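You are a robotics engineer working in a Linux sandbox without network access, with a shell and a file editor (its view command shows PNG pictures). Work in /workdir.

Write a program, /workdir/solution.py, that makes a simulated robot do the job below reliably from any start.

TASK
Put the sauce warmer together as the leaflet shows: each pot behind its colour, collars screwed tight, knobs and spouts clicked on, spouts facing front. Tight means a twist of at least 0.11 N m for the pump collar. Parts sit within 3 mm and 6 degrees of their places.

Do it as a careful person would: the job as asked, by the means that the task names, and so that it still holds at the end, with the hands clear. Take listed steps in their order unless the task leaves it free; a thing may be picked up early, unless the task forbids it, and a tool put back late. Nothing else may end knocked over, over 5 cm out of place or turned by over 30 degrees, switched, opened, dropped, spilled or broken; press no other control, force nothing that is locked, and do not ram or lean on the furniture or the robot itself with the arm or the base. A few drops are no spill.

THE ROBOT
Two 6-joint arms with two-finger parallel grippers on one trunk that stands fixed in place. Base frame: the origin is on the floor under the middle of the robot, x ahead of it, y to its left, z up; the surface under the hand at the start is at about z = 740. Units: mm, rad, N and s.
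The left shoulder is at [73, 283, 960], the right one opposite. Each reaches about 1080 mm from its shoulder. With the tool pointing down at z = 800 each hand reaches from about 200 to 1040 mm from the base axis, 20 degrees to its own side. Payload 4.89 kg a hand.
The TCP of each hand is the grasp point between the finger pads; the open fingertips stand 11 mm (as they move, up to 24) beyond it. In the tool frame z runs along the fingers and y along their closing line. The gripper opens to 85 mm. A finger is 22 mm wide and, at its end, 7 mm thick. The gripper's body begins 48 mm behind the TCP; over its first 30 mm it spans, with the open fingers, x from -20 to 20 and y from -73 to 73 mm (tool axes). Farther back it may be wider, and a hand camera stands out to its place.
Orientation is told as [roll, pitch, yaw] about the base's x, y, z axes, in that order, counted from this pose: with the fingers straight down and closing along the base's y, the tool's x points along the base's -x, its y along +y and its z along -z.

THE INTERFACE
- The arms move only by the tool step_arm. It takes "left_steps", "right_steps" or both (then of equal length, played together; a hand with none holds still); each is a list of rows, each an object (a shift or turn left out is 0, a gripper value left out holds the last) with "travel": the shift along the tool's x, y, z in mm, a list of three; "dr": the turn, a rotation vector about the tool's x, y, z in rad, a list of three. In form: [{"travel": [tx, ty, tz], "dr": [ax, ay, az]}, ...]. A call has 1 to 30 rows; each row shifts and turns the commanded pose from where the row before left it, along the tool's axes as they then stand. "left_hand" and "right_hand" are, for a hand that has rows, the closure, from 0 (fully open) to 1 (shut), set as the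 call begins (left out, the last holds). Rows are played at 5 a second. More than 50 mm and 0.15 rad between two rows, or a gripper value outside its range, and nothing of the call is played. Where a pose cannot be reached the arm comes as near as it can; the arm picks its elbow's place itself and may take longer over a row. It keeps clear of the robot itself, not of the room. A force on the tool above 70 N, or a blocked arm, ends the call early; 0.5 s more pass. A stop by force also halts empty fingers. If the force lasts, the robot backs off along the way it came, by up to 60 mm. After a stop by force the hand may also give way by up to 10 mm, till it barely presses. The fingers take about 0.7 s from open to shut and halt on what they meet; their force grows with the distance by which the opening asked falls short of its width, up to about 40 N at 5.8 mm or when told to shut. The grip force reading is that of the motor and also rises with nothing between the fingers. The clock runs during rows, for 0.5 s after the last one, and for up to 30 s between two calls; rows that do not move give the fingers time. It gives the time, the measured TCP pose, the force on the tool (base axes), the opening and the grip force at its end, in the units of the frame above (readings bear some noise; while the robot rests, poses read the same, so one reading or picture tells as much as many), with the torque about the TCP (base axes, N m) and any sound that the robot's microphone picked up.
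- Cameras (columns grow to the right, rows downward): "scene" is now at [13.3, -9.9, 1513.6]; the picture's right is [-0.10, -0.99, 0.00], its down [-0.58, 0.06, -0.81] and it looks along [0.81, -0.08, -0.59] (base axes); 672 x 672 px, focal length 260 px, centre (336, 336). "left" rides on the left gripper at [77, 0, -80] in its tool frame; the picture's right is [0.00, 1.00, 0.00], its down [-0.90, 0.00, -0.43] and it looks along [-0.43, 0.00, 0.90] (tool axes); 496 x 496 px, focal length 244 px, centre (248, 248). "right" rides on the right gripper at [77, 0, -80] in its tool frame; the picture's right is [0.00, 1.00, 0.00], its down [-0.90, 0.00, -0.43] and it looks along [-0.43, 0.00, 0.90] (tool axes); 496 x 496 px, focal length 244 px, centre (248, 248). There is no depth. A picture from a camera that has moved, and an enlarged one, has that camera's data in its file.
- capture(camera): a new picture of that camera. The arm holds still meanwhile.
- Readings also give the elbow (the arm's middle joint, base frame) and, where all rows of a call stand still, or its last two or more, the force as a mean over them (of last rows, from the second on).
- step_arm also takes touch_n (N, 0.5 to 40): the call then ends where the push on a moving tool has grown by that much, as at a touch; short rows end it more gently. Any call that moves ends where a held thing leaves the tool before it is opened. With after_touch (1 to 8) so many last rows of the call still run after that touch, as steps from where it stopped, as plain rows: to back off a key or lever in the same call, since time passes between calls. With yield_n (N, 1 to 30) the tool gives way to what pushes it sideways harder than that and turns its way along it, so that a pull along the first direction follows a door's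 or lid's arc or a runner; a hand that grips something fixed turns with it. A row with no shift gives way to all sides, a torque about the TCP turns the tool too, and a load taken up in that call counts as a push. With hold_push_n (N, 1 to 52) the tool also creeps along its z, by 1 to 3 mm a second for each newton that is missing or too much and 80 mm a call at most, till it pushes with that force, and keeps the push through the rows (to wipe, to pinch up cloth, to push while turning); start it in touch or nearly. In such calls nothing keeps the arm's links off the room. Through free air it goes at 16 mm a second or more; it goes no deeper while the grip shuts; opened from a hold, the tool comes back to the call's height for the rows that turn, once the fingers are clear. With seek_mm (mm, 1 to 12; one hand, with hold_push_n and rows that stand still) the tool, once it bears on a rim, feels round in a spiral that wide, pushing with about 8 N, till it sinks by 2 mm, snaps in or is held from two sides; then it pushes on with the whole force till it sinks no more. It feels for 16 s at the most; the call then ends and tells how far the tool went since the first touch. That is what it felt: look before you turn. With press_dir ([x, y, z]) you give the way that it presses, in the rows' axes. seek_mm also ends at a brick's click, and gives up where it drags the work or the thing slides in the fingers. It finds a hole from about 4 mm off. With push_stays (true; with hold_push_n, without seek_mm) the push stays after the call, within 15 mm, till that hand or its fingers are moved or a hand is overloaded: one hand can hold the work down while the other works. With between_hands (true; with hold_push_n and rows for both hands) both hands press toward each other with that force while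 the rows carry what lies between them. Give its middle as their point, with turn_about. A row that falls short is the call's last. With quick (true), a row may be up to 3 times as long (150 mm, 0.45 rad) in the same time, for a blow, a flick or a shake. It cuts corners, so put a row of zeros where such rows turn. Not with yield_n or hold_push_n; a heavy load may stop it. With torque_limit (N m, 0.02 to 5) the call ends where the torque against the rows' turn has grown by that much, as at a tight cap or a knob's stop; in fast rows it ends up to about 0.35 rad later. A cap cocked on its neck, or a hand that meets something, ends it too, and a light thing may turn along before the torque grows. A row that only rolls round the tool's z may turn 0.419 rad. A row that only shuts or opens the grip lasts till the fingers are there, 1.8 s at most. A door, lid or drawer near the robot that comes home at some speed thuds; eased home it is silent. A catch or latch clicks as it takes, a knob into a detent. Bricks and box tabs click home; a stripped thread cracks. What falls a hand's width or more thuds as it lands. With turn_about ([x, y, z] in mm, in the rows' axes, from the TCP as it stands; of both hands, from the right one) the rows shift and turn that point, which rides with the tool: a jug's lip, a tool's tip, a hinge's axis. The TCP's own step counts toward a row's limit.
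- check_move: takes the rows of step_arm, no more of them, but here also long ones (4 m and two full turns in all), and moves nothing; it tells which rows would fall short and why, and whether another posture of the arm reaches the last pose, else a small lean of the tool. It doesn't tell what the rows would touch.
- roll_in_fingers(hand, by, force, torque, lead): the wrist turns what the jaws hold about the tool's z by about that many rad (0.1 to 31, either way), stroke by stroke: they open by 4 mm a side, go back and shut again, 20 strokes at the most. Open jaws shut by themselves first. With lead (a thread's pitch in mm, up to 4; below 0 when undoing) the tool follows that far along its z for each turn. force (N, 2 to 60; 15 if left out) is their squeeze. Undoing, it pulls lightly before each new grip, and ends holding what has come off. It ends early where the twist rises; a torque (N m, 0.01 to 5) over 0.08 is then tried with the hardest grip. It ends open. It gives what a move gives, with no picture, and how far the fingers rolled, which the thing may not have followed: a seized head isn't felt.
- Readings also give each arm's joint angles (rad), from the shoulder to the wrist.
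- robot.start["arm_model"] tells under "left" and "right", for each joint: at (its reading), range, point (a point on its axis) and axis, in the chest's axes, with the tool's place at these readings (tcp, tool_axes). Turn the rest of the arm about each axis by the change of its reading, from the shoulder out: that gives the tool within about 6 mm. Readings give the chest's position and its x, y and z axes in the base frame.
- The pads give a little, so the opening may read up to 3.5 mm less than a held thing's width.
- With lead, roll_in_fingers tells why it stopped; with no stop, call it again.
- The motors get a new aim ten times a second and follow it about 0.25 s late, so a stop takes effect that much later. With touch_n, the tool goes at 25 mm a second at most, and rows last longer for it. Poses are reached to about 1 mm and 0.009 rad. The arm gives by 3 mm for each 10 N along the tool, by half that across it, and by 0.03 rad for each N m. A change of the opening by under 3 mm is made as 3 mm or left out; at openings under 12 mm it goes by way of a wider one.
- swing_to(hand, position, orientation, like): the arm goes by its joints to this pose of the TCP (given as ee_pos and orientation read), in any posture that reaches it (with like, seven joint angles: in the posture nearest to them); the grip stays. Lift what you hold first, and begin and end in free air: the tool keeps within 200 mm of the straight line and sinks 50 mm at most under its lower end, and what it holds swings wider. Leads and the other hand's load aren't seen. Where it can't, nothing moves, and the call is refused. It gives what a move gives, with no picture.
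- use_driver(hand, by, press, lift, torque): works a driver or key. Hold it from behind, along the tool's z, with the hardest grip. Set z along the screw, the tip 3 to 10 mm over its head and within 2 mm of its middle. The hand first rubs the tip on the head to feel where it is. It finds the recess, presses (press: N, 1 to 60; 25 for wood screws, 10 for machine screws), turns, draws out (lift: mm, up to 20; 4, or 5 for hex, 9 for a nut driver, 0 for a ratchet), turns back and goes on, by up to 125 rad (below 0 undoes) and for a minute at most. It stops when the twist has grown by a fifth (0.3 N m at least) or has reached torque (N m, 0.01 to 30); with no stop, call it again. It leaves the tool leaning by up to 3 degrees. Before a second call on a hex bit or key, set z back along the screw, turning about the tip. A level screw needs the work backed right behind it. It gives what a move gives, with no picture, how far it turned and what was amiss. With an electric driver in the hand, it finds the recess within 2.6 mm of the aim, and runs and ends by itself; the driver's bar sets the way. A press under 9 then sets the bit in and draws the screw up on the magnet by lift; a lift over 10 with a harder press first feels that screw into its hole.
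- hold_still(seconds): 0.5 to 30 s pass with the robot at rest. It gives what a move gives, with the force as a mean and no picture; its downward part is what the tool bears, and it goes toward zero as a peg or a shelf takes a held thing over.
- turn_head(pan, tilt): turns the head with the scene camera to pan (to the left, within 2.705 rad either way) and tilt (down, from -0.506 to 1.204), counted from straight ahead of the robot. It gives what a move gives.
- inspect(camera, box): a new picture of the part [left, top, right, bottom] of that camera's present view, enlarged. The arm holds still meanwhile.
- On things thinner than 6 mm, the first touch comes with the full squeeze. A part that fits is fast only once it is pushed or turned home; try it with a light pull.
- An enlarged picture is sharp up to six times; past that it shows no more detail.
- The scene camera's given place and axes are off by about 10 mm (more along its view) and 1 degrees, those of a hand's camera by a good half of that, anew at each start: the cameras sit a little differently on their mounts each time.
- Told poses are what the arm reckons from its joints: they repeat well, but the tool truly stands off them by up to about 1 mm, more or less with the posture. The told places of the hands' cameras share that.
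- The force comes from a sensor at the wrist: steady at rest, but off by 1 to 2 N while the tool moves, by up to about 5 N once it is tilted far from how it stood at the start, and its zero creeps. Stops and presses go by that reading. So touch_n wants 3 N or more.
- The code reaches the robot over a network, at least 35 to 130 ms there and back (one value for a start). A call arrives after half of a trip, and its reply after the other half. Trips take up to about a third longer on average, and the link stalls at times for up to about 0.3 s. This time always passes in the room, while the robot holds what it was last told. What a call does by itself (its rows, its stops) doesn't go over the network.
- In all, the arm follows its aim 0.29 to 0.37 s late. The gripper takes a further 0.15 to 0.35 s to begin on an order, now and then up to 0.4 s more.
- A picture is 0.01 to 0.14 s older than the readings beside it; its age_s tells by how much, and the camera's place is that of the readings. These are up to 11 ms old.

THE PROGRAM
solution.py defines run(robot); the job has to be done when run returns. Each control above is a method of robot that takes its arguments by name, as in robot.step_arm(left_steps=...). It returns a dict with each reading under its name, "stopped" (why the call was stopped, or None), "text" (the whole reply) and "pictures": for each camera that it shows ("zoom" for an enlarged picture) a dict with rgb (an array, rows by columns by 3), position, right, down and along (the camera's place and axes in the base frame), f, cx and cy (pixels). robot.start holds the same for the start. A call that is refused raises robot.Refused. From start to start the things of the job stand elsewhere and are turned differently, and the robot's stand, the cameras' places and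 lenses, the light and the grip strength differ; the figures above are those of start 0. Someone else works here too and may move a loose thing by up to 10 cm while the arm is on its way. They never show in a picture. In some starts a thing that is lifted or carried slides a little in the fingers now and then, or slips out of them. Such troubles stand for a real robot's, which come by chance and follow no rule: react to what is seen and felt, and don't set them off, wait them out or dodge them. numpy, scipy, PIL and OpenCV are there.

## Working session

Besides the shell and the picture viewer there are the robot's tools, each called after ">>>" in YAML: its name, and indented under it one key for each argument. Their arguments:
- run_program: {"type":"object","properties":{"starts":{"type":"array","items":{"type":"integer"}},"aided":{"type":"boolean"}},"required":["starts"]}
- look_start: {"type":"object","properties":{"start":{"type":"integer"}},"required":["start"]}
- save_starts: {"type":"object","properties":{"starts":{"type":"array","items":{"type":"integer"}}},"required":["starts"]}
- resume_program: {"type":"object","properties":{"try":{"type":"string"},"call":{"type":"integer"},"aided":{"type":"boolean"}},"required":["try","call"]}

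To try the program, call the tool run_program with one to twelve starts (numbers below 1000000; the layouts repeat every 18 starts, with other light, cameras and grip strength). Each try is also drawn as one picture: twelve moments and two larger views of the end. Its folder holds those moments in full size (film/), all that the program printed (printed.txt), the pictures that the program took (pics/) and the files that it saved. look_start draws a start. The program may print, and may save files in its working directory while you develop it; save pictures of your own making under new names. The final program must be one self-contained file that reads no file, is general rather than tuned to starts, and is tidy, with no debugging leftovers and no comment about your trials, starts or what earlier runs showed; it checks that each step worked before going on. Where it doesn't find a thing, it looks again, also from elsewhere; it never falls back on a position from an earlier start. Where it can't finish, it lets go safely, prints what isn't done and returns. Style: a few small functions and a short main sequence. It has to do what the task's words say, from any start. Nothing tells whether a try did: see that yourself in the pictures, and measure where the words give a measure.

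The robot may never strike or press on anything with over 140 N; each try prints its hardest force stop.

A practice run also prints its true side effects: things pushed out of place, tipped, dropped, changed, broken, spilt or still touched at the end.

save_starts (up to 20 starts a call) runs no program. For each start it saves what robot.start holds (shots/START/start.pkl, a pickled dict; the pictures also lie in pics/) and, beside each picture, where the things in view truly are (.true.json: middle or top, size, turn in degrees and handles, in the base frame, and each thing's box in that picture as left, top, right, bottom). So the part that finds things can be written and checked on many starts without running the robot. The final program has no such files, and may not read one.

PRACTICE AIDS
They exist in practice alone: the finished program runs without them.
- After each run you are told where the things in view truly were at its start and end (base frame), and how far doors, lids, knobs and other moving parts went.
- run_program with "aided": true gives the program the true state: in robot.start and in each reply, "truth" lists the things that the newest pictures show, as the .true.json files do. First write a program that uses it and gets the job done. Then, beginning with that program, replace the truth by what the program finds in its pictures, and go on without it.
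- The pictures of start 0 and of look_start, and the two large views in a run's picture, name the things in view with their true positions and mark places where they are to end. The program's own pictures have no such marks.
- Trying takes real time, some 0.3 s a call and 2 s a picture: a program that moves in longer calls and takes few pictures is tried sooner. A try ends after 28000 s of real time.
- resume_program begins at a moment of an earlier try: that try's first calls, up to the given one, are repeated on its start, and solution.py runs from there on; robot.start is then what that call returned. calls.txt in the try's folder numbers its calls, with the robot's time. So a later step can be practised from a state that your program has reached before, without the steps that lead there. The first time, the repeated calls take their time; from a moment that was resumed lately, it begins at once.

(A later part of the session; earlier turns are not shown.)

```bash
cd /workdir; cat src/g_work.py
```

```text
# ---------------------------------------------------------------- fetching the parts

def confirm(bench, view, part):
    """Brings the part's pose up to date; a loose one that the picture does not show is forgotten."""
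    if not refit([view], part):
        if part not in bench.seated:
            bench.forget(part)
        raise Trouble(f"the {part.shape.name} is not where it was")


def see_nipple(bench, body):
    """Finds out which way the pump body is turned."""
    view = bench.look(bench.visit(body.middle + 30 * UP, 200), body)
    confirm(bench, view, body)
    body.pose = orient(view, body.pose)
    confirm(bench, view, body)


def fit_held(views, arm):
    """The quality and pose of the best fit to the held part, which may have slid or swung between the pads."""
    fits = []
    for slide, swing in product((0, 4, 8, 13), (0, 0.12, -0.12, 0.25, -0.25)):
        if len(views) > 1 or not fits:
            guess = raised(arm.pose @ frame((-15 * swing, 0, 0), (0, swing, 0)) @ arm.hold, -slide)
            fits.append(fit(views, arm.held.shape, guess, (2, 2, 3, 0.04, 0.04, 0.08), 2.5))
    return max(fits, key=lambda hit: first(hit) - 0.004 * np.linalg.norm(hit[1][:3, 3] - arm.held.place))


def see_held(bench, arm, doubt=False):
    """Measures how the part lies in the fingers; in doubt the other hand looks too. Gives the cameras used."""
    part, cameras = arm.held, [arm]
    views = [bench.look(arm, part, margin=12)]
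    quality, pose = fit_held(views, arm)
    if doubt or quality < 0.75 or apart(pose, part.pose) > 2:
        cameras.append(bench.flank(arm))
        quality, pose = fit_held(views + [bench.look(cameras[1], part, margin=15)], arm)
    if quality < 0.8 * GOOD:
        raise Trouble(f"the {part.shape.name} is not as it should be in the fingers")
    part.pose = pose
    arm.take(part)
    return cameras


def pick_up(bench, plan):
    arm, part = plan.arm, plan.part
    fingertips = apply(part.pose @ plan.grasp, [(x, 0, fingertip(plan.step.width)) for x in (-11, 11)])
    clear = (part.cloud @ plan.way).max() - (fingertips @ plan.way).min() + 14
    arm.grip(plan.step.gape)
    bench.travel(arm, raised(shifted(part.pose @ plan.grasp, clear * plan.way), 60))
    for _ in range(2):
        confirm(bench, bench.look(arm, part, margin=20), part)
        arm.go(shifted(part.pose @ plan.grasp, clear * plan.way), stride=25)
    if arm.feel(part.pose @ plan.grasp) and arm.pose[2, 3] > (part.pose @ plan.grasp)[2, 3] + 2.5:
        bench.forget(part)
        raise Trouble(f"the fingers met something beside the {part.shape.name}")
    arm.plan = plan
    arm.take(part)
    arm.grip(0)
    arm.check_grip()
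    arm.go(raised(arm.pose, 30), stride=12)


def rests(bench, part):
    """Free poses for a part, each with its drawback: standing (a spout in a block's hole), or else on its side."""
    def distance(pose):
        return max(apart(pose, frame(arm.shoulder)) for arm in bench.arms)

    others = bench.besides(part)
    relief = Relief(others, int(np.abs(part.shape.cloud[:, :2]).max()) + 25)
    free = [(-distance(place), place) for place in bench.places if relief.headroom(place[None, :3, 3]) > -1]
    stands = [place @ frame(turn=yaw * UP) for _, place in distinct(free, 60)[:8] for yaw in ANY[::2]]
    empty = [block for block in bench.loose(BLOCK) if sum(apart(block.pose, other.pose) < 20 for other in others) == 1]
    holes = [(z / 8 + abs(wrap(yaw)) / 4, block.pose @ upright(0, 0, z, yaw))
             for block, z, yaw in product(empty, (9, 19, 23, 27, 31), ANY) if abs(np.sin(yaw)) < 0.8]
    poses = holes if part.shape is SPOUT else [(0, pose) for pose in stands]
    lean, toward = lean_of(part.pose), np.arctan2(part.pose[1, 2], part.pose[0, 2])
    for yaw in toward + np.array(ANY[::3 if lean > 2.95 else 24]):
        tipped = part.shape.lying(frame(turn=(np.pi / 2 - lean) * np.array([-np.sin(yaw), np.cos(yaw), 0])) @ part.pose)
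        poses += [(np.random.uniform(6, 7) + 4 * abs(pose[0, 2]), pose)
                  for pose in (stand @ tipped for stand in stands)]
    return [(drawback + max(0, distance(pose) - 880) / 50, pose) for drawback, pose in poses]


def set_down(bench, arm):
    """Leaves the held part in a free place, and looks how it has come to rest."""
    part, plan = arm.held, replace(arm.plan, grasp=inv(arm.hold))
    rest = plan_rest(plan, Room(bench.besides(part), ()), rests(bench, part))[1]
    if rest is None:
        raise Trouble(f"there is no place for the {part.shape.name}")
    bench.travel(arm, arm.carrying(raised(rest, 40)))
    with suppress(Trouble):
        see_held(bench, arm)
    bench.park(but=arm)
    holders = [block for block in bench.loose(BLOCK) if apart(block.pose, rest) < 1]
    for block in holders:
        refit([bench.look(arm, block)], block)
        rest[:2, 3] = block.place[:2]
    arm.go(arm.carrying(raised(rest, 12)), stride=12)
    arm.feel(arm.carrying(raised(rest, -3)), 3)
    arm.release(plan.step.gape)
    arm.go(raised(arm.pose, 50) if plan.step is STEPS[part.shape] else arm.pose @ frame((0, 0, -45)), stride=15)
    part.pose, part.well = rest, None
    bench.forget(part)
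    see_around(bench, part.shape, part.middle)


def nudge(bench, part):
    """Pushes a part that no hand can take a little way, and looks how it then lies."""
    try:
        arm, start, end = plan_nudge(bench.arms, bench.things, part)
        arm.grip(0)
        bench.travel(arm, raised(start, 50))
    finally:
        bench.forget(part)
    if not arm.feel(start):
        arm.feel(end)
    arm.go(raised(arm.pose, 50), stride=15)
    see_around(bench, part.shape, part.middle + (end - start)[:3, 3] / 2)


def unlikeness(bench, pot, well):
    """How far the pot's colour is from that of the well's label."""
    label = apply(bench.housing.pose, [(-69, well.y + y, z) for y in (-30, 0, 30) for z in (35, 57)])
    rim = apply(pot.pose, circle(43, 100))
    view = bench.head.look(np.vstack([label, rim]))
    return np.square(colour_at(view, label) - colour_at(view, rim)).sum()


def choose(bench, step, well):
    """Plans which loose part goes into this well, leaving a fitting one for the other."""
    wells = [well] + [other for other in bench.wells if other is not well and step.shape not in other.parts]
    if len(bench.loose(step.shape)) < (len(wells) if step.shape is POT else 1):
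        raise Trouble(f"a {step.shape.name} is nowhere to be seen")

    def transfer(part, into):
        goal = raised(entry(into, step), -step.depth)
        return plan_transfer(bench.arms, bench.things, part, goal, into.parts.values())

    def cost(plans):
        if step.shape is POT and len(wells) > 1:
            bench.park()
            return sum(unlikeness(bench, plan.part, into) for plan, into in zip(plans, wells))
        return sum(min(plan.cost, 100) for plan in plans)

    return min((list(map(transfer, parts, wells)) for parts in permutations(bench.loose(step.shape))), key=cost)[0]


def fetch(bench, step, well):
    """Takes a part for this well; one that cannot be brought there as it lies is first set down elsewhere."""
    for _ in range(4):
        plan = choose(bench, step, well)
        if step.shape is BODY and lean_of(plan.part.pose) < 0.6:
            see_nipple(bench, plan.part)
            plan = choose(bench, step, well)
        if np.isfinite(plan.cost):
            return pick_up(bench, plan)
        rescue = plan_rescue(bench.arms, Room(bench.besides(plan.part), ()), plan.part, rests(bench, plan.part))
        if rescue:
            pick_up(bench, rescue)
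            set_down(bench, rescue.arm)
        else:
            nudge(bench, plan.part)
    raise Trouble(f"no hand can bring the {step.shape.name} to its place")


# ---------------------------------------------------------------- fitting the parts

def see_pump(bench, cameras, well, *shapes):
    """Brings these parts of the well up to date."""
    parts = [well.parts[shape] for shape in shapes]
    views = [bench.look(camera, *parts) for camera in cameras + [bench.head] * (HOUSING in shapes)]
    for part in parts:
        if not refit(views, part):
            raise Trouble(f"the {well.name} {part.shape.name} is not where it should be")


def line_up(bench, arm, well, doubt):
    """Holds the part over its place, and gives the pose in which it meets it."""
    step, spin = arm.plan.step, frame(turn=arm.plan.spin * UP)
    aside = frame((0, 18 * arm.sign * (step.shape is SPOUT), HOVER))    # the spout would hide the nipple
    bench.travel(arm, arm.carrying(entry(well, step) @ aside @ spin))
    cameras = see_held(bench, arm, doubt)
    see_pump(bench, cameras, well, *{PLUNGER: (BODY, PLUNGER)}.get(step.into, (step.into,)))
    return entry(well, step) @ spin


def lower(arm, start, end):
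    """Brings the held part down from start to end, and tells whether it got there."""
    part, step = arm.held, arm.plan.step
    arm.go(arm.carrying(raised(start, 12)), stride=12)
    arm.go(arm.carrying(raised(start, 5)), stride=12)
    arm.heard = ""
    arm.feel(arm.carrying(raised(end, -2 * bool(step.push))))
    arm.check_grip()
    for ease_on in (partial(arm.press, 7, 4), arm.seek):
        if start[2, 3] - part.place[2] < 4 and step.shape in (SPOUT, KNOB):
            ease_on()
            arm.check_grip()
    if start[2, 3] - part.place[2] > 4 and step.push:
        arm.press(step.push, part.place[2] - end[2, 3])
    part.clicked = "snap" in arm.heard
    return part.clicked or (step.shape is not SPOUT and part.place[2] - end[2, 3] < 2.5)


def put_in(bench, arm, well):
    """Puts the held part in its place. A miss is tried again nearer and farther, which a picture shows least well."""
    part, step = arm.held, arm.plan.step
    part.well = well
    for misses, offset in enumerate((0, 0, -2, 2)):
        start = line_up(bench, arm, well, doubt=misses > 0)
        start = shifted(start, offset * unit((start - arm.camera)[:3, 3] * (1, 1, 0)))
        end = raised(start, -step.depth)
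        if step.shape is COLLAR:
            end[:2, 3] += (well.parts[BODY].place - entry(well, step)[:3, 3])[:2]
        if lower(arm, start, end):
            break
        arm.go(arm.carrying(raised(start, HOVER)), stride=10)
    else:
        raise Trouble(f"the {step.shape.name} does not go in")
    arm.release(step.gape)
    part.pose = raised(end, -step.sinks)
    well.parts[step.shape] = part
    arm.go(raised(arm.pose, 60), stride=20)
    if step.shape is not SPRING and not refit([bench.look(arm, part)], part):
        bench.forget(well.parts.pop(step.shape))
        raise Trouble(f"the {step.shape.name} is not seen in its place")


def press_knob(bench, well):
    """Presses the knob home with the shut fingers."""
    knob, room = well.parts[KNOB], Room(bench.things, well.parts.values())
    over = knob.place + 45 * UP
    poses = [(arm, tool_pose(over, arm.heading(over), tilt, 0) @ frame((-min(9, 60 * tilt), 0, 0)))
             for arm, tilt in product(bench.arms, TILTS)]
    arm, pose = min(poses, key=lambda pair: room.cost(*pair, hand_shape(0, 1), 40))
    arm.grip(0)
    bench.travel(arm, pose)
    arm.heard = ""
    arm.press(32, 22)
    knob.clicked = "snap" in arm.heard
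    arm.go(raised(arm.pose, 50), stride=15)
    if not knob.clicked:
        raise Trouble("the knob does not click")


def lay_hold(bench, well, arm, part, grasp):
    """Closes the fingers on a seated part."""
    step = STEPS[part.shape]
    arm.grip(step.gape)
    bench.travel(arm, raised(part.pose @ grasp, 45))
    see_pump(bench, [arm], well, *{BODY, part.shape})
    if arm.feel(upright(*part.place, yaw_of(part.pose)) @ grasp):
        raise Trouble(f"the fingers met something beside the {part.shape.name}")
    arm.grip(0)
    if abs(arm.opening - step.width) > 3:
        raise Trouble(f"the fingers do not hold the {part.shape.name}")


def stroke(bench, well, shape, low, by, pace=0.14, push=0, limit=0.3):
    """Turns a seated part by up to this angle, the fingertips low mm over the pump's foot; gives the twist met."""
    part, step, body = well.parts[shape], STEPS[shape], well.parts[BODY]
    part.pose = upright(*part.place, yaw_of(part.pose))
    low += body.place[2] - part.place[2]
    arm, grasp, angle = plan_stroke(bench.arms, bench.things, well.parts.values(), part, low, by)
    lay_hold(bench, well, arm, part, grasp)
    up, before, options = arm.pose[2, :3], facing(arm.pose), {}
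    if push:
        options = {"hold_push_n": push, "press_dir": (-up).tolist()}
        arm.play([{}] * 3, **options)
    count, rest = int(np.ceil(abs(angle) / pace)), arm.twist
    pivot = apply(inv(arm.pose), np.r_[part.place[:2], arm.pose[2, 3]])
    rows = [{"dr": (up * angle / count).tolist()}] * count
    stopped = arm.play(rows, turn_about=pivot.tolist(), torque_limit=limit, **options)
    angle, twist = facing(arm.pose) - before, limit if stopped else abs(arm.twist - rest)
    arm.release(step.gape)
    if push:
        part.pose[2, 3] = max(part.place[2] + angle / np.pi, body.place[2] + 110)
    else:
        body.pose = spun(body.pose, body.place, angle)
    arm.go(raised(arm.pose, 50), stride=20)
    return twist


def face_front(bench, well, shape, low):
    """Turns the pump, held by this part, until its nipple faces the front."""
    for _ in range(8):
        see_nipple(bench, well.parts[BODY])
        off = wrap(yaw_of(bench.housing.pose) - yaw_of(well.parts[BODY].pose))
        if abs(off) < 0.03:
            return
        stroke(bench, well, shape, low, off)
    raise Trouble("the pump does not turn to the front")


def tighten(bench, well):
    """Runs the collar down, then turns it tight while the push keeps the pump from turning along."""
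    collar, body = well.parts[COLLAR], well.parts[BODY]
    for _ in range(18):
        if (stroke(bench, well, COLLAR, 117, -5, push=8, limit=0.085) >= 0.085
                and stroke(bench, well, COLLAR, 112, -0.6, 0.03, push=17, limit=0.23) > 0.16
                and collar.place[2] - body.place[2] < 113):
            return
    raise Trouble("the collar does not get tight")


def swivel(bench, well, by):
    """Turns the spout on its nipple."""
    spout = well.parts[SPOUT]
    goal = upright(*spout.place, yaw_of(spout.pose) + by)
    plan = plan_transfer(bench.arms, bench.things, spout, goal, well.parts.values())
    if np.isinf(plan.cost):
        raise Trouble("there is no room to turn the spout")
    lay_hold(bench, well, plan.arm, spout, plan.grasp)
    plan.arm.move(spun(plan.arm.pose, spout.place, by), stride=1)
    spout.pose = spun(spout.pose, spout.place, by)
    plan.arm.release(plan.step.gape)
    plan.arm.go(raised(plan.arm.pose, 50), stride=20)


def aim_spout(bench, well):
    """Checks the pump's top, and turns the pump until its spout points straight to the front."""
    spout, body = well.parts[SPOUT], well.parts[BODY]
    for _ in range(6):
        see_pump(bench, [bench.visit(spout.place, 230)], well, BODY, SPOUT, *{KNOB} & set(well.parts))
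        body.pose = upright(*body.place, np.arctan2(*(body.place - spout.place)[1::-1]))
        kink = wrap(yaw_of(body.pose) - yaw_of(spout.pose))
        pump_y, pipe_y = apply(inv(bench.housing.pose), [body.place, apply(spout.pose, (-26, 0, 0))])[:, 1]
        off = (pipe_y - (pump_y + well.y) / 2) / (26 - NIPPLE)
        if abs(kink) > 0.085:
            swivel(bench, well, kink + 0.07 * np.sign(kink))    # the pot's play is taken up first
        elif abs(off) > 0.03:
            stroke(bench, well, COLLAR, 112, off)
            spout.pose = spun(spout.pose, body.place, off)
        else:
            return
    raise Trouble("the spout does not turn to the front")


def install(bench, step, well):
    if step.shape not in well.parts:
        if not bench.carrier:
            fetch(bench, step, well)
        put_in(bench, bench.carrier, well)
    if step.shape is BODY:
        face_front(bench, well, BODY, 101.5)
    if step.shape is COLLAR:
        tighten(bench, well)
        face_front(bench, well, COLLAR, 112)
    if step.shape is KNOB and not well.parts[KNOB].clicked:
        press_knob(bench, well)
    if SPOUT in well.parts:
        aim_spout(bench, well)


# ---------------------------------------------------------------- the job

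def back_off(bench):
    """Takes the hands off the work."""
    for arm in bench.arms:
        try:
            arm.check_grip()
        except Trouble:
            bench.forget(arm.held)
            arm.held = None
        if apart(arm.pose, arm.home) > 20:
            if not arm.held:
                arm.release(max(arm.opening, min(arm.opening + 16, 54)))
            arm.move(raised(arm.pose, 40), stride=12)


def persist(bench, name, action, *details):
    """Does the action. After a trouble it looks at everything and starts anew, every other time with a new grip."""
    for tries in range(8):
        try:
            if tries:
                back_off(bench)
            if tries and action is not survey:
                review(bench)
            if bench.carrier and (tries % 2 == 0 or bench.carrier.plan.spin is None):
                set_down(bench, bench.carrier)
            return action(bench, *details)
        except Trouble as trouble:
            print(f"Trouble with {name}: {trouble}.")
    raise Trouble(f"Not done: {name} and all that follows.")


def run(robot):
    bench = Bench(robot)
    try:
        persist(bench, "the first look round", survey)
        for step, well in product(STEPS.values(), bench.wells):
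            persist(bench, f"the {well.name} {step.shape.name}", install, step, well)
    except Trouble as trouble:
        print(trouble)
        with suppress(Trouble):
            back_off(bench)
            if bench.carrier:
                set_down(bench, bench.carrier)
    with suppress(Trouble):
        bench.park()
```

```bash
cd /workdir; cat src/a_head.py src/b_shapes.py src/d_arm.py
```

```text
"""Puts the sauce warmer together: pots, pump bodies, springs, plungers, collars, spouts, knobs."""
from contextlib import suppress
from dataclasses import dataclass, field, replace
from functools import cached_property, lru_cache, partial
from itertools import combinations_with_replacement, permutations, product

import cv2
import numpy as np
from scipy.spatial.distance import cdist
from scipy.spatial.transform import Rotation

TABLE = 740.0
CRUISE = TABLE + 135    # whatever travels stays above this
HOVER = 35              # a part waits so far above its place while the hand looks
SURE = 0.38             # least sureness for a thing found by a search
GOOD = 0.55             # least share of an outline that has to lie on edges
UP = np.array([0.0, 0.0, 1.0])


class Trouble(Exception):
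    """A step did not work."""


# ---------------------------------------------------------------- poses (4 x 4 matrices)

def frame(position=(0, 0, 0), turn=(0, 0, 0)):
    pose = np.eye(4)
    pose[:3, :3] = Rotation.from_rotvec(turn).as_matrix()
    pose[:3, 3] = position
    return pose


def upright(x, y, z=TABLE, yaw=0.0):
    return frame((x, y, z), (0, 0, yaw))


def apply(pose, points):
    return np.asarray(points, float) @ pose[:3, :3].T + pose[:3, 3]


def inv(pose):
    return np.linalg.inv(pose)


def shifted(pose, by):
    return frame(by) @ pose


def attitude(pose):
    return shifted(pose, -pose[:3, 3])


def raised(pose, by):
    return shifted(pose, by * UP)


def spun(pose, centre, angle):
    """The pose turned about the vertical through centre."""
    return upright(*centre[:2], 0, angle) @ upright(-centre[0], -centre[1], 0) @ pose


def yaw_of(pose):
    return np.arctan2(pose[1, 0] - pose[0, 1], pose[0, 0] + pose[1, 1])


def lean_of(pose):
    return np.arccos(np.clip(pose[2, 2], -1, 1))


def turn_of(pose):
    return Rotation.from_matrix(pose[:3, :3]).as_rotvec()


def apart(a, b):
    """Distance on the level between two poses."""
    return np.hypot(*(a[:2, 3] - b[:2, 3]))


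def wrap(angle):
    return (angle + np.pi) % (2 * np.pi) - np.pi


def first(pair):
    return pair[0]


def unit(v):
    return v / np.maximum(np.linalg.norm(v, axis=-1, keepdims=True), 1e-9)


# ---------------------------------------------------------------- shapes (mm, foot at the origin, front toward -x)

@dataclass(eq=False)
class Shape:
    """Solids, which hide and obstruct, and the edges that show in a picture."""
    name: str
    middle: tuple = (0, 0, 0)
    step: float = 2.0                            # spacing of the points on its edges
    yaws: tuple = (0,)                           # turns under which it is looked for
    drums: list = field(default_factory=list)    # x, y, radius, low, high
    boxes: list = field(default_factory=list)    # low corner, high corner
    lines: list = field(default_factory=list)    # sharp edges
    tubes: list = field(default_factory=list)    # axis, radius
    grain: list = field(default_factory=list)    # edges that are only roughly in place

    def drum(self, radius, low, high, x=0.0, bevel=0.0):
        self.drums.append((x, 0, radius - bevel, low, high))
        self.tubes.append(([(x, 0, low), (x, 0, high - bevel)], radius))
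        return self.edges(circle(radius, low, x), circle(radius - bevel, high, x))

    def edges(self, *lines):
        self.lines += lines
        return self

    @cached_property
    def solids(self):
        """Points on the surface of each solid."""
        drums = [np.vstack([circle(radius, z, x, y)[::4] for z in spaced(low, high, 12)])
                 for x, y, radius, low, high in self.drums]
        return drums + [np.array([p for p in product(*map(spaced, low, high)) if np.isclose(p, [low, high]).any()])
                        for low, high in self.boxes]

    @cached_property
    def cloud(self):
        return np.vstack(self.solids)

    @lru_cache
    def sampled(self, step, rough):
        """Points and directions along the edges, and along the axes of the tubes."""
        axes = [resample(line, step)[0] for line, _ in self.tubes]
        return ([resample(line, step) for line in self.lines + self.grain * rough],
                [(line, unit(np.gradient(line, axis=0))) for line in axes])

    @cached_property
    def attitudes(self):
        """All the ways in which it may lie."""
        turns = [(yaw, lean, roll) for lean in ANY[:13] for roll in (ANY[::2] if self is SPOUT else (0,))
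                 for yaw in np.linspace(0, 2 * np.pi, int(24 * np.sin(lean)) + 1, endpoint=False)]
        return [self.lying(frame(turn=turn)) for turn in Rotation.from_euler("ZYZ", turns).as_rotvec()]

    def lying(self, pose):
        """The pose's attitude, with the shape's middle over the origin and its lowest point at its level."""
        cloud = apply(pose, self.cloud)
        return shifted(pose, -np.r_[cloud.mean(0)[:2], cloud[:, 2].min()])


def spaced(low, high, most=8):
    return np.linspace(low, high, min(int(np.ceil((high - low) / most)), 14) + 1)


def circle(radius, z, x=0.0, y=0.0, arc=(0, 2 * np.pi)):
    angles = np.linspace(*arc, 145)
    return np.c_[x + radius * np.cos(angles), y + radius * np.sin(angles), np.full(145, z)]


def helix(radius, turns, heights):
    at = np.arange(0, turns[-1], 1 / 24)
    return np.c_[radius * np.cos(2 * np.pi * at), radius * np.sin(2 * np.pi * at), np.interp(at, turns, heights)]


def panel(low, high):
    """The rectangle that spans y between two opposite corners."""
    return [low, (low[0], high[1], low[2]), high, (high[0], low[1], high[2]), low]


def resample(line, step):
    """Evenly spaced points on a line of points, and the line's direction at each."""
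    line = np.asarray(line, float)
    legs = np.diff(line, axis=0)
    ends = np.r_[0, np.cumsum(np.linalg.norm(legs, axis=1))]
    count = max(2, int(ends[-1] / step))
    at = (np.arange(count) + 0.5) * ends[-1] / count
    leg = np.searchsorted(ends, at) - 1
    tangents = unit(legs[leg])
    return line[leg] + (at - ends[leg])[:, None] * tangents, tangents


WELLS, PEGS, NIPPLE = (60.0, -60.0), (52.0, -52.0), -34.0
ASKEW, ANY = tuple(np.linspace(-0.56, 0.56, 15)), tuple(np.arange(24) * np.pi / 12)
HOUSING = Shape("housing", (0, 0, 60), 3, ASKEW, boxes=[((-68.6, -124, 0), (68, 124, 76.7))]).edges(
    *(line for y in WELLS for line in (circle(48.15, 80, y=y), circle(46, 76.7, y=y, arc=(-1.3, 1.3)),
                                       panel((-68.7, y - 44.9, 30.2), (-68.7, y + 44.9, 61.3)))))
POT = Shape("pot", (0, 0, 90), 3, drums=[(0, 0, 43, 0, 100)], tubes=[([(0, 0, 10), (0, 0, 100)], 44.9)]).edges(
    circle(44.9, 100), circle(41.55, 100), circle(42.5, 0))
BODY = Shape("pump body", (0, 0, 105), 2, drums=[(0, 0, 40, 86, 94)],
             tubes=[([(NIPPLE, 0, 20), (NIPPLE, 0, 86)], 4)]).edges(circle(11.3, 122))
BODY.drum(24, 0, 4).drum(14, 4, 86).drum(48, 94, 99).drum(14, 99, 122, bevel=1).drum(5, 99, 114, NIPPLE, 1.2)
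OUTLET = Shape("outlet", step=1.5, drums=list(BODY.drums)).drum(5, 99, 114, NIPPLE, 1.2)
SPRING = Shape("spring", (0, 0, 55), 2.5, grain=[circle(9.5, z) for z in range(7, 66, 6)]).drum(9.4, 0.8, 69.2)
SPRING.edges(circle(7.9, 69.2))
COILS = Shape("coils", (0, 0, 55), 2.5, drums=[(0, 0, 8, 0, 66)],
              tubes=[(helix(8.6, (0, 1, 12, 13), (0.8, 2.4, 67.6, 69.2)), 0.85)])
PLUNGER = Shape("plunger", (0, 0, 65), 1.5).drum(9.85, 0, 28).drum(5, 28, 85, bevel=1.2)
COLLAR = Shape("collar", (0, 0, 10), 1.5).drum(19.1, 0, 16).edges(circle(15.6, 0), *[circle(5.45, 16)] * 2)
PIPE = [(0, 0, 24), (0, 0, 28), (-2.5, 0, 33.7), (-8, 0, 36), (-46, 0, 36), (-52, 0, 33.5), (-55.5, 0, 25)]
SPOUT = Shape("spout", (0, 0, 15), 1.5, boxes=[((-52, -3, 33), (0, 3, 39))], tubes=[(PIPE, 4.4)]).drum(8.95, 0, 20)
KNOB = Shape("knob", (0, 0, 16), 1.5, drums=[(0, 0, 11, 23, 25.3)]).drum(10.85, 0, 14).drum(17, 14, 23)
KNOB.edges(circle(6.7, 0))
BLOCK = Shape("draining block", (0, 0, 24), 3, ASKEW,
              boxes=[((-22, -75, 0), (22, 75, 24))] + [((-22, y - 4, 24), (-16, y + 4, 55)) for y in PEGS],
              drums=[(0, y, 4.5, 24, 36) for y in PEGS]).edges(
    panel((-22.1, -75.1, 24), (22.1, 75.1, 24)), circle(10.75, 24), [(-22, -75, 1), (-22, 75, 1)])
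SHEET = Shape("sheet", (75, 0, 130), 8, ASKEW[3:12]).edges(panel((0, -210, 1), (149, 210, 264)))
LEAFLET = Shape("leaflet", boxes=[((15 * i, -210, 0), (200, 210, 26.5 * (i + 1))) for i in range(10)])


def fingertip(width):
    """How far the fingertips stand beyond the TCP at this opening."""
    return np.sqrt(57.15 ** 2 - (width / 2 - 5.5) ** 2) - 32.8


@lru_cache
def hand_shape(least, most, whole=True):
    """The hand, or its fingers alone, in the tool frame, with the room taken between two openings."""
    body = [((-20, -73, -90), (20, 73, -48)), ((58, -35, -130), (100, 35, -82)), ((-55, -40, -240), (40, 40, -88))]
    boxes, end = body if whole else [], fingertip(least)
    for half, thick, back, front in ((11, 7, end - 6, end), (11, 14, end - 40, end - 6), (18, 26, -48, end - 40)):
        near, far = least / 2, most / 2 + thick
        boxes += [((-half, near, back), (half, far, front)), ((-half, -far, back), (half, -near, front))]
    return Shape("hand", boxes=boxes)


@dataclass(eq=False)
class Thing:
    shape: Shape
    pose: np.ndarray
    well: object = None    # for which it is meant
    clicked: bool = False

    @property
    def cloud(self):
        return apply(self.pose, self.shape.cloud)

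    @property
    def place(self):
        return self.pose[:3, 3]

    @property
    def middle(self):
        return self.cloud.mean(0)


# ---------------------------------------------------------------- the arms

def tool_pose(tips, yaw, tilt, width):
    """The tool with its fingertips at tips, closing on the level and leaning forward by tilt."""
    return frame(tips, yaw * UP) @ frame(turn=(0, np.pi - tilt, 0)) @ frame((0, 0, -fingertip(width)))


def facing(pose):
    """The tool's yaw."""
    return np.arctan2(-pose[0, 1], pose[1, 1])


def between(start, end, stride):
    """Poses from start (left out) to end; the tool turns by way of facing forward."""
    swing = facing(end) - facing(start)
    swing = swing if abs(wrap(swing)) > 0.5 else wrap(swing)
    rest = turn_of(inv(start) @ upright(0, 0, 0, -swing) @ end)
    shift = end[:3, 3] - start[:3, 3]
    count = int(max(np.linalg.norm(shift) / stride, (abs(swing) + np.linalg.norm(rest)) / 0.14)) + 1
    return [shifted(spun(start @ frame(turn=rest * s), start[:3, 3], swing * s), shift * s)
            for s in np.arange(1, count + 1) / count]


class Arm(Camera):
    def __init__(self, robot, side):
        super().__init__(robot, side, robot.start["pictures"][side])
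        self.sign = 1 if side == "left" else -1
        self.shoulder = np.array([60, 420 * self.sign, 960])
        self.home = tool_pose((380, 600 * self.sign, 1030), 0, 0, 0)
        self.held, self.hold, self.plan, self.heard = None, None, None, ""
        self.bias = np.zeros(3)    # where the tool truly is, from where the arm reckons it
        self.note(robot.start)
        self.mount = inv(self.pose) @ told_camera(self.picture)

    def note(self, reply):
        turn = Rotation.from_euler("xyz", reply[self.name + "_orientation"]).as_rotvec()
        self.pose = frame(reply[self.name + "_ee_pos"] + self.bias, turn) @ frame(turn=(0, np.pi, 0))
        self.opening = int(reply[self.name + "_opening"])
        self.push, self.twist = reply[self.name + "_contact_force"][2], reply[self.name + "_moment"][2]
        self.heard += reply["text"]
        if self.held:
            self.held.pose = self.pose @ self.hold

    @property
    def camera(self):
        return self.pose @ self.mount

    @property
    def fingers(self):
        return Thing(hand_shape(self.opening, self.opening + 1, False), self.pose)

    def heading(self, point):
        return np.arctan2(*(point - self.shoulder)[1::-1])

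    def slack(self, pose):
        """By how many mm the arm could still stretch at this tool pose; below 0 it is out of reach."""
        along = pose[:3, 2]
        wrist = pose[:3, 3] - 242 * along - self.shoulder
        plane = np.arctan2(wrist[1], wrist[0]) + self.sign * np.arcsin(min(1, 134 / np.hypot(*wrist[:2])))
        ahead = np.array([np.cos(plane), np.sin(plane), 0])
        link = unit(np.cross(along, np.cross(UP, ahead)))
        roll = np.arctan2(np.cross(link, pose[:3, 0]) @ along, -link @ pose[:3, 0])
        if abs(roll) > 2.85 or abs(facing(pose)) > 2.85:
            return -1
        return 806 - np.hypot((wrist - 100 * link) @ ahead, wrist[2] - 100 * link[2])

    def play(self, rows, **options):
        """Plays the rows and tells whether they were stopped."""
        for row in range(0, len(rows), 30):
            try:
                reply = self.robot.step_arm(**{self.name + "_steps": rows[row:row + 30]}, **options)
            except self.robot.Refused as refusal:
                raise Trouble(f"a move was refused ({refusal})") from None
            self.note(reply)
            if reply["stopped"]:
                return True
        return False

    def move(self, *goals, stride=40, **options):
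        """Goes straight from goal to goal and tells whether it was stopped."""
        rows, at = [], self.pose
        for goal in goals:
            for pose in between(at, goal, stride):
                step = inv(at) @ pose
                rows.append({"travel": step[:3, 3].round(1).tolist(), "dr": turn_of(step).tolist()})
                at = at @ frame(rows[-1]["travel"], rows[-1]["dr"])
        return self.play(rows + [{}], **options)

    def go(self, *goals, stride=40):
        """Moves through free air."""
        stopped, miss = self.move(*goals, stride=stride), inv(self.pose) @ goals[-1]
        self.check_grip()
        if stopped or np.linalg.norm(miss[:3, 3]) > 12 or np.linalg.norm(turn_of(miss)) > 0.06:
            raise Trouble("the arm did not get where it was sent")

    def feel(self, goal, force=4):
        """Moves slowly until the goal or a touch, and tells whether it touched."""
        return self.move(goal, stride=3, touch_n=force)

    def press(self, force, way=0.0):
        """Pushes down until the force is reached; way is how far the work may sink meanwhile."""
        self.move(raised(self.pose, -way - 0.65 * force), stride=1.5, touch_n=force)

    def seek(self):
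        """Feels round for the opening on whose rim the held part bears."""
        self.play([{}] * 3, hold_push_n=8, seek_mm=4, press_dir=(-self.pose[2, :3]).tolist())

    def ease(self):
        """Takes the push off."""
        if self.push > 3:
            self.move(raised(self.pose, 0.5 * self.push), stride=4)

    def grip(self, width):
        self.play([{}], **{self.name + "_hand": float(np.clip(1 - width / 85, 0, 1))})

    def take(self, thing):
        self.held, self.hold = thing, inv(self.pose) @ thing.pose

    def check_grip(self):
        if self.held and not -3.5 < self.opening - self.plan.step.width < 9:
            raise Trouble(f"the fingers do not hold the {self.held.shape.name}")

    def release(self, width):
        self.ease()
        self.held = None
        self.grip(width)

    def carrying(self, pose):
        """The tool pose that brings the held thing to this pose."""
        return pose @ inv(self.hold)
```

```bash
cd /workdir; cat src/f_survey.py; cat dev/i6.py dev/x_drop.py dev/build.sh
```

```text
# ---------------------------------------------------------------- the bench and what stands on it

@dataclass(eq=False)
class Well:
    name: str
    y: float
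    parts: dict


class Bench:
    def __init__(self, robot):
        self.arms = [Arm(robot, "left"), Arm(robot, "right")]
        self.head = Head(robot)
        self.housing, self.wells, self.things = None, [], []
        self.lost = []      # things as they were last known
        self.places = []    # well on the table: between and a little behind the things as they first stood
        self.first_sights = []

    @property
    def seated(self):
        return [part for well in self.wells for part in well.parts.values()]

    @property
    def carrier(self):
        return next((arm for arm in self.arms if arm.held), None)

    def loose(self, shape):
        taken = self.seated + [arm.held for arm in self.arms]
        return [thing for thing in self.things if thing.shape is shape and thing not in taken]

    def lacks(self, shape):
        return sum(thing.shape is shape for thing in self.things) < 2

    def gone(self, shape):
        return [thing for thing in self.lost if thing.shape is shape]

    def besides(self, part):
        return [thing for thing in self.things if thing is not part]

    def forget(self, thing):
        self.things.remove(thing)
        self.lost.append(thing)

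    def travel(self, arm, goal):
        self.park(but=arm)
        arm.go(*route(arm, goal, self.things))

    def park(self, but=None):
        for arm in self.arms:
            if arm is not but and apart(arm.pose, arm.home) > 20:
                arm.go(*route(arm, arm.home, self.things))

    def visit(self, point, distance, turn=0.0, aim=0.35):
        """Brings the camera of a free hand over the point, and gives that arm."""
        arms = sorted((arm for arm in self.arms if not arm.held), key=lambda arm: apart(arm.pose, frame(point)))
        poses = [(arm, vantage(arm, point, turn, tilt + abs(turn) / 3, distance, aim))
                 for tilt, arm in product((0, 0.15, 0.3, 0.45, 0.6), arms)]
        arm, pose = max(poses, key=lambda pair: min(pair[0].slack(pair[1]), 10))
        self.park(but=arm)
        arm.move(*route(arm, pose, self.things)[:-1])
        return arm

    def flank(self, arm):
        """Brings the other hand's camera to where it sees this arm's load from the side, and gives that arm."""
        other, hand = self.arms[arm.sign > 0], hand_shape(0, 60).cloud[::5]

        def merit(pose):
            gap = cdist(apply(pose, hand), apply(arm.pose, hand)).min()
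            return min(0, other.slack(pose), gap - 60) + abs(np.sin(facing(pose) - facing(arm.pose)))

        poses = [vantage(other, arm.held.middle, arm.sign * turn, tilt, 340)
                 for tilt, turn in product((0.55, 0.8), np.arange(-0.3, 1.4, 0.2))]
        for pose in sorted(poses, key=merit, reverse=True)[:6]:
            with suppress(Trouble):
                other.move(*route(other, pose, self.things))
                break
        return other

    def look(self, camera, *subjects, margin=8):
        """A picture of these things."""
        blockers = [thing for thing in self.things if (thing,) != subjects] + [arm.fingers for arm in self.arms]
        return camera.look(np.vstack([thing.cloud for thing in subjects]), blockers, margin)


def entry(well, step):
    """The pose of the part as it first meets the one that takes it."""
    mouth = np.add(step.mouth, (0, well.y * (step.into is HOUSING), 0))
    guide = well.parts[BODY if step.shape is SPOUT else HOUSING]
    return upright(*apply(well.parts[step.into].pose, mouth), yaw_of(guide.pose))


def seat(part):
    """The pose in which a part rests in the well for which it is meant."""
    step = STEPS[part.shape]
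    return upright(*raised(entry(part.well, step), -step.depth - step.sinks)[:3, 3], yaw_of(part.pose))


def region(centre, half, height=110):
    return centre + np.array(list(product((-half, half), (-half, half), (0, height))))


def vantage(arm, point, turn, tilt, distance, aim=0.35):
    """The tool pose from which the hand's camera sees the point; a small aim keeps the fingers out of the picture."""
    pose = tool_pose(point, arm.heading(point) + turn, tilt + 0.35 - aim, 0)
    return shifted(pose, point - apply(pose, arm.mount[:3, 3] + distance * np.array([-np.sin(aim), 0, np.cos(aim)])))


def find_housing(bench):
    """Searches the table with the head, and if need be with each hand."""
    centre = np.array([840, 80, TABLE])
    for camera in (bench.head, *bench.arms):
        if camera in bench.arms:
            bench.travel(camera, vantage(camera, centre, 0, 0.15, 550, aim=0.1))
        sureness, pose = spot(camera.look(region(centre, 420)), HOUSING, centre, 300)[0]
        if sureness > SURE:
            break
    else:
        raise Trouble("the housing is not to be seen")
    bench.housing = Thing(HOUSING, pose)
    bench.things = [bench.housing]
    bench.wells = [Well(name, y, {HOUSING: bench.housing}) for name, y in zip(("left", "right"), WELLS)]


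def find_leaflet(bench):
    behind = bench.housing.place + (160, 0, 0)
    view = bench.head.look(region(behind + (70, 0, 0), 330, 280), bench.things)
    bench.things.append(Thing(LEAFLET, spot(view, SHEET, behind, 120)[0][1]))


def calibrate_hand(bench, arm):
    """Finds the camera's true mounting from several views of the housing, and makes both arms agree on its pose."""
    housing, views = bench.housing, []
    for turn, tilt in ((0, 0.3), (0.9, 0.35), (0, 0.8), (-0.9, 0.35)):
        poses = (vantage(arm, housing.place + 70 * UP, turn, tilt + more, 290) for more in (0, 0.15, 0.3))
        bench.travel(arm, max(poses, key=lambda pose: min(arm.slack(pose), 5)))
        views.append(arm.look(housing.cloud, [arm.fingers], margin=20))
    pose = spot(views[0], HOUSING, np.r_[housing.place[:2], TABLE], 60)[0][1]
    for reach in (14, 5, 2):
        quality, pose = fit(views, HOUSING, upright(*pose[:2, 3], TABLE, yaw_of(pose)), (9, 9, 1, 0, 0, 0.1), reach,
                            mount_slack=(6, 6, 6, 0.012, 0.012, 0.012))
    if quality < 0.8:
        raise Trouble("the views of the housing do not agree")
    if arm is bench.arms[0]:
        housing.pose = upright(*pose[:2, 3], TABLE, yaw_of(pose))
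    arm.mount, error = inv(arm.pose) @ views[-1].camera, housing.place - pose[:3, 3]
    arm.pose, arm.bias = shifted(arm.pose, error), arm.bias + error


def calibrate_head(bench):
    """Corrects the scene camera by the housing's known pose."""
    bench.park()
    housing, fits = bench.housing, []
    view = bench.head.look(housing.cloud, margin=50)
    seen = spot(view, HOUSING, np.r_[housing.place[:2], TABLE], 60)[0][1]
    rough, ray = shifted(view.camera, housing.place - seen[:3, 3]), unit(view.focus - view.eye)
    for higher, nearer in product((0, -3, 3), (0, -15, 15)):
        view.camera = shifted(rough, higher * UP + nearer * ray)
        for reach in (6, 2):
            quality, _ = fit([view], HOUSING, housing.pose, np.zeros(6), reach,
                             mount_slack=(15, 15, 15, 0.02, 0.02, 0.02))
        fits.append((quality, view.camera))
    bench.head.camera = max(fits, key=first)[1]


def sightings(bench, view, shape):
    """Where the view seems to show this shape standing: on the draining blocks or on the table."""
    centre, seats = np.r_[view.focus[:2], TABLE], {PLUNGER: [(0, 0, 4)], SPOUT: [(0, y, 24) for y in PEGS]}.get(shape)
    if not seats:
        return spot(view, shape, centre, 170)
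    blocks = [block for block in bench.loose(BLOCK) if np.abs(block.place - centre).max() < 170
              and all(apart(block.pose, part.pose) > 60 for part in bench.loose(shape))]
    fits = [max((settle([view], shape, block.pose @ frame(seat), reach, loose=0)
                 for seat, reach in product(seats, (3, 7))), key=first) for block in blocks]
    return [(0.6 * quality, pose) for quality, pose in fits]


def have_room(bench, things, avoided=()):
    """Those of the things whose room is not taken up by others; a block's holes are free."""
    blocks = bench.loose(BLOCK)
    pierced, solid = Relief(blocks, 0), Relief({*bench.things, *avoided} - set(blocks), 0)
    holes = [apply(block.pose, (0, y, 0))[:2] for block in blocks for y in (0, *PEGS)] or [(0, 0)]

    def taken(points):
        beside_holes = cdist(points[:, :2], holes).min(1) > 13
        return (solid.headroom(points) < -5) | (pierced.headroom(points) < -5) & beside_holes

    return [thing for thing in things if taken(thing.cloud).mean() < 0.2]


def gather(bench, sights, shape):
    """Notes the standing things of this shape that the pictures show and that are not known yet."""
    least, hits = {POT: 0.5, COLLAR: 0.5, BLOCK: 0.5, KNOB: 0.6}.get(shape, SURE), []
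    for view in sights:
        view.blockers += [thing for thing in bench.things if thing not in view.blockers]
        hits += [hit for hit in sightings(bench, view, shape) if first(hit) > least]
    for _, pose in distinct(hits, 15):
        if bench.lacks(shape):
            bench.things += have_room(bench, [Thing(shape, pose)], bench.gone(shape))


def likely(bench, views, shape, centre):
    """Ways in which a part of this shape may lie near centre; first those that explain most of the pictures."""
    def levels(points):
        on_blocks = [points[blocks.headroom(points) < 0] + z * UP for z in (6, 12, 18, 24)]
        return np.vstack([points - np.outer(warmer.headroom(points), UP), *on_blocks])

    warmer, blocks = Relief(bench.seated, 0), Relief(bench.loose(BLOCK), 30)
    hits = search(views, shape, centre, 38, shape.attitudes, levels)
    parts = have_room(bench, [Thing(shape, pose) for _, pose in hits[:2000]])[:300]
    return sorted(parts, key=lambda part: -np.sum(shown(views, part, 2) - 0.25))


def best_fit(bench, views, parts):
    """Fits each of these guesses, and gives the one that explains most, with its sureness."""
    fits = []
    for part in parts:
        quality, part.pose = settle(views, part.shape, part.pose, 5, loose=20)
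        bits = shown(views, part, 1)
        if quality and have_room(bench, [part]):
            fits.append((quality * np.sum(bits - 0.25), quality * bits.mean(), part))
    return max(fits, key=first, default=(0, 0, None))[1:]


def see_around(bench, shape, point):
    """Looks closely from three sides, and notes the part if it lies in any way near this point of the table."""
    centre, size = np.r_[point[:2], TABLE], np.ptp(shape.cloud, axis=0).max()
    height = 0.6 * size - Relief(bench.seated, 20).headroom(centre[None])[0]
    arms = (bench.visit(centre + height / 2 * UP, 240, turn) for turn in (-0.9, 0, 0.9))
    views = [arm.look(region(centre, 15 + size / 2, height), [*bench.things, arm.fingers], 0) for arm in arms]
    sureness, part = best_fit(bench, views, likely(bench, views, shape, centre)[:16])
    if sureness > 0.2:
        turns = 0.15 * np.r_[np.eye(3), -np.eye(3)]
        tipped = (frame(part.middle, turn) @ shifted(part.pose, -part.middle) for turn in turns)
        sureness, part = best_fit(bench, views, [part, *(Thing(shape, pose) for pose in tipped)])
    if sureness > 0.32:
        if shape is SPRING and part.pose[:3, 2] @ (-0.3, 0, 1) < 0:    # either end will do as its top
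            part.pose = part.pose @ frame((0, 0, 70), (np.pi, 0, 0))
        if lean_of(part.pose) < 0.04:
            part.pose = upright(*part.place, yaw_of(part.pose))
        bench.things.append(part)


def see_in_place(bench, lost):
    """Notes a part that was lost over its place as seated, if it is seen there."""
    if not lost.well or lost.shape in lost.well.parts or (lost.shape is SPOUT and not lost.clicked):
        return
    if apart(lost.pose, seat(lost)) < 25:
        lost.pose = seat(lost)
        if lost.shape is SPRING or refit([bench.look(bench.visit(lost.middle, 260), lost)], lost):
            lost.well.parts[lost.shape] = lost
            bench.things.append(lost)


def whereabouts(bench, sights, lost):
    """Where a lost part may lie: where it was last or the table has changed, and where the head cannot see."""
    last, known = np.r_[lost.middle[:2], TABLE], set(bench.things) - set(bench.loose(BLOCK))
    changes = [(300, frame(last))]
    for view, before in zip(sights, bench.first_sights):
        changes += [(area, pose) for area, pose in new_edges(view, before, known) if area > 100 and pose[0, 3] > 560]
    ranked = distinct([(area / (100 + apart(pose, lost.pose)), pose) for area, pose in changes], 25)
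    around = last + 70 * np.array(sorted(product(range(-3, 4), range(-3, 4), [0]), key=np.linalg.norm)[1:])
    return [pose[:3, 3] for _, pose in ranked[:5]], around[covered(sights[0], bench.things, around + 15 * UP)][:10]


def find_lost(bench, sights, lost):
    """Looks for a part in its place and wherever it may lie; a spring, which the pump hides, first elsewhere."""
    seen, unseen = ([partial(see_around, bench, lost.shape, point) for point in points]
                    for points in whereabouts(bench, sights, lost))
    in_place = [partial(see_in_place, bench, lost)]
    for look in (seen + in_place if lost.shape is SPRING else in_place + seen) + unseen:
        if bench.lacks(lost.shape):
            with suppress(Trouble):
                look()


def find_hidden(bench, shape):
    """Looks with the hands for a standing thing that the head has not seen."""
    for x, y in product((110, -130), (0, 220, -220, 440, -440)):
        if bench.lacks(shape):
            with suppress(Trouble):
                centre = bench.housing.place + (x, y, 0)
                arm = bench.visit(centre, 320, aim=0.1)
                gather(bench, [arm.look(region(centre, 150, 50), [*bench.things, arm.fingers], margin=0)], shape)


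def take_stock(bench):
    """Looks, from ever new places, until two of each part are known."""
    missing = list(filter(bench.lacks, (POT, BODY, BLOCK, COLLAR, KNOB, PLUNGER, SPOUT, SPRING)))
    tiles = [np.array([x, y, TABLE]) for x in (700, 980) for y in (-340, -40, 260, 560)]
    sights = [bench.head.look(region(centre, 165), margin=0) for centre in tiles if missing]
    bench.first_sights = bench.first_sights or sights
    for shape in missing:
        if not (shape in (COLLAR, KNOB) and bench.gone(shape)):    # these may have turned over
            gather(bench, sights, shape)
    for shape in filter(bench.lacks, missing):
        if shape in STEPS and bench.gone(shape):
            find_lost(bench, sights, bench.gone(shape)[-1])
        find_hidden(bench, shape)


def refit(views, thing):
    """Brings a resting thing's pose up to date and tells whether the pictures show it there."""
    for view in views:
        view.blockers = [other for other in view.blockers if other is not thing]
    fits = [settle(views, thing.shape, thing.pose, reach) for reach in (2, 5)]
    if max(map(first, fits)) < 0.8:
        guesses = distinct(search(views[:1], thing.shape, thing.place, 12, [attitude(thing.pose)]), 15)[:2]
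        fits += [settle(views, thing.shape, guess) for _, guess in guesses]
    quality, pose = max(fits, key=lambda hit: first(hit) - 0.015 * apart(hit[1], thing.pose))
    for view in views:
        view.blockers.append(thing)
    if quality > GOOD:
        thing.pose = pose
    return quality > GOOD


def review(bench):
    """Follows the housing if it has moved, and forgets the loose things that are not seen in their places."""
    bench.park()
    housing, was = bench.housing, bench.housing.pose
    view = bench.head.look(region(housing.place, 230), bench.seated)
    if not refit([view], housing):
        housing.pose = spot(view, HOUSING, np.r_[housing.place[:2], TABLE], 120)[0][1]
    for part in set(bench.seated) - {housing}:
        part.pose = housing.pose @ inv(was) @ part.pose
    for thing in [thing for shape in (BLOCK, *STEPS) for thing in bench.loose(shape)]:
        if not refit([bench.head.look(thing.cloud, bench.things, 20)], thing):
            bench.forget(thing)
    take_stock(bench)


def survey(bench):
    bench.park()
    find_housing(bench)
    for arm in bench.arms:
        calibrate_hand(bench, arm)
    calibrate_head(bench)
    find_leaflet(bench)
    take_stock(bench)
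    middles = [thing.middle[:2] + (25, 0) for thing in bench.things if thing.shape is not LEAFLET]
    bench.places = [upright(*(a + b) / 2) for a, b in combinations_with_replacement(middles, 2)]
exec(open('/workdir/dev/h1.py').read())
import json
from PIL import Image
def pic(run,n):
    j=json.load(open(f'/workdir/runs/{run}/pics/{n}_zoom.json')); j['rgb']=np.array(Image.open(f'/workdir/runs/{run}/pics/{n}_zoom.png').convert('RGB')); return j
b=Bench.__new__(Bench); b.arms=[Arm(R(),'left'),Arm(R(),'right')]; b.lost=[]; b.wells=[]
U=lambda s,x,y,z=TABLE,yaw=0: Thing(s,upright(x,y,z,np.radians(yaw)))
b.things=[U(HOUSING,872,90),U(POT,872,150,752),U(POT,872,30,752),U(BODY,917,-270),U(SPRING,895,246),U(SPRING,765,-296),U(BLOCK,817,329,yaw=-5),U(BLOCK,753,-176,yaw=-11),U(PLUNGER,817,329,744),U(PLUNGER,753,-176,744),U(SPOUT,821.5,381,764,-5),U(COLLAR,705,184),U(COLLAR,734,66),U(KNOB,722,292),U(KNOB,688,4),U(LEAFLET,1032,90)]
mid=[t.middle[:2]+(25,0) for t in b.things if t.shape is not LEAFLET]+[np.array(p) for p in ((993,502),(906,-105),(947,334))]
b.places=[upright(*(a+c)/2) for a,c in combinations_with_replacement(mid,2)]
out={}
for ns in (('181','184','186'),('195','197','199')):
    c=np.array([1068,491,TABLE]); views=[View(p,told_camera(p),c+(0,0,40)) for p in (pic('034_start124',n) for n in ns)]
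    s,part=best_fit(b,views,likely(b,views,BODY,c)[:16]); print(s,pz(part.pose),part.pose[:3,2],part.middle); out[ns[0]]=part.pose
pickle.dump((out,[(t.shape.name,t.pose) for t in b.things],b.places),open('/tmp/s124.pkl','wb'))
b.things.append(part)
t0=time.time(); print('grips',len(list(free_grips(b.arms,Room(b.besides(part),()),part))),time.time()-t0)
for i in range(3):
    arm,s,e=plan_nudge(b.arms,b.things,part); print(arm.name,apply(s,(0,0,24)).round(),(e-s)[:3,3].round(),facing(s),np.pi-lean_of(s),time.time()-t0)
RNG = np.random.default_rng(); DBG['most'] = 12; DBG['tried'] = set(); DBG['cap'] = 2900
ODDS = {POT: 0.1, BODY: 0.15, SPRING: 0.3, PLUNGER: 0.25, COLLAR: 0.2, SPOUT: 0.5, KNOB: 0.25}
def drop(arm):
    log('  DROP', arm.held.shape.name, pz(arm.held.pose)); w = arm.opening
    arm.move(arm.pose @ frame((RNG.uniform(-s, s), RNG.uniform(-s, s), -4)) if (s := DBG['shake']) else arm.pose, stride=8, **{arm.name + '_hand': float(1 - (w + 8) / 85)})
    arm.grip(0); arm.check_grip()
_line_up = line_up
def line_up(bench, arm, well, doubt):
    step = arm.plan.step; shape = step.shape; fresh = (shape, well.name) not in DBG['tried']; DBG['tried'].add((shape, well.name))
    if fresh and RNG.random() < ODDS[shape]:
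        DBG['shake'] = 6
        if shape is not BODY and RNG.random() < (0.9 if shape in (PLUNGER, KNOB) else 0.5):
            way = route(arm, arm.carrying(raised(entry(well, step), HOVER) @ frame(turn=arm.plan.spin * UP)), bench.things)
            arm.go(*way[:int(RNG.integers(1, 6))])
        drop(arm)
    start = _line_up(bench, arm, well, doubt)
    if fresh and RNG.random() < 0.2:
        DBG['shake'] = 0
        arm.go(arm.carrying(raised(start, RNG.choice([25, 12, 5]))), stride=12); drop(arm)
    return start
_aim = aim_spout
def aim_spout(bench, well):
    if ('aim', well.name) not in DBG['tried'] and RNG.random() < 0.4:
        DBG['tried'].add(('aim', well.name)); log('  SKEW')
        stroke(bench, well, COLLAR, 112, RNG.choice([-0.13, 0.13])) ; s = well.parts[SPOUT]; b = well.parts[BODY]
        s.pose = upright(*apply(b.pose, (NIPPLE, 0, 99)), yaw_of(b.pose))
    _aim(bench, well)
#!/bin/bash
cd /workdir; if [ "$1" = final ]; then cat src/[a-z]_*.py > solution.py; else cat src/[a-z]_*.py dev/debug.py $1 > solution.py; fi; python3 -c "import ast;ast.parse(open('solution.py').read())" && wc -l solution.py
```

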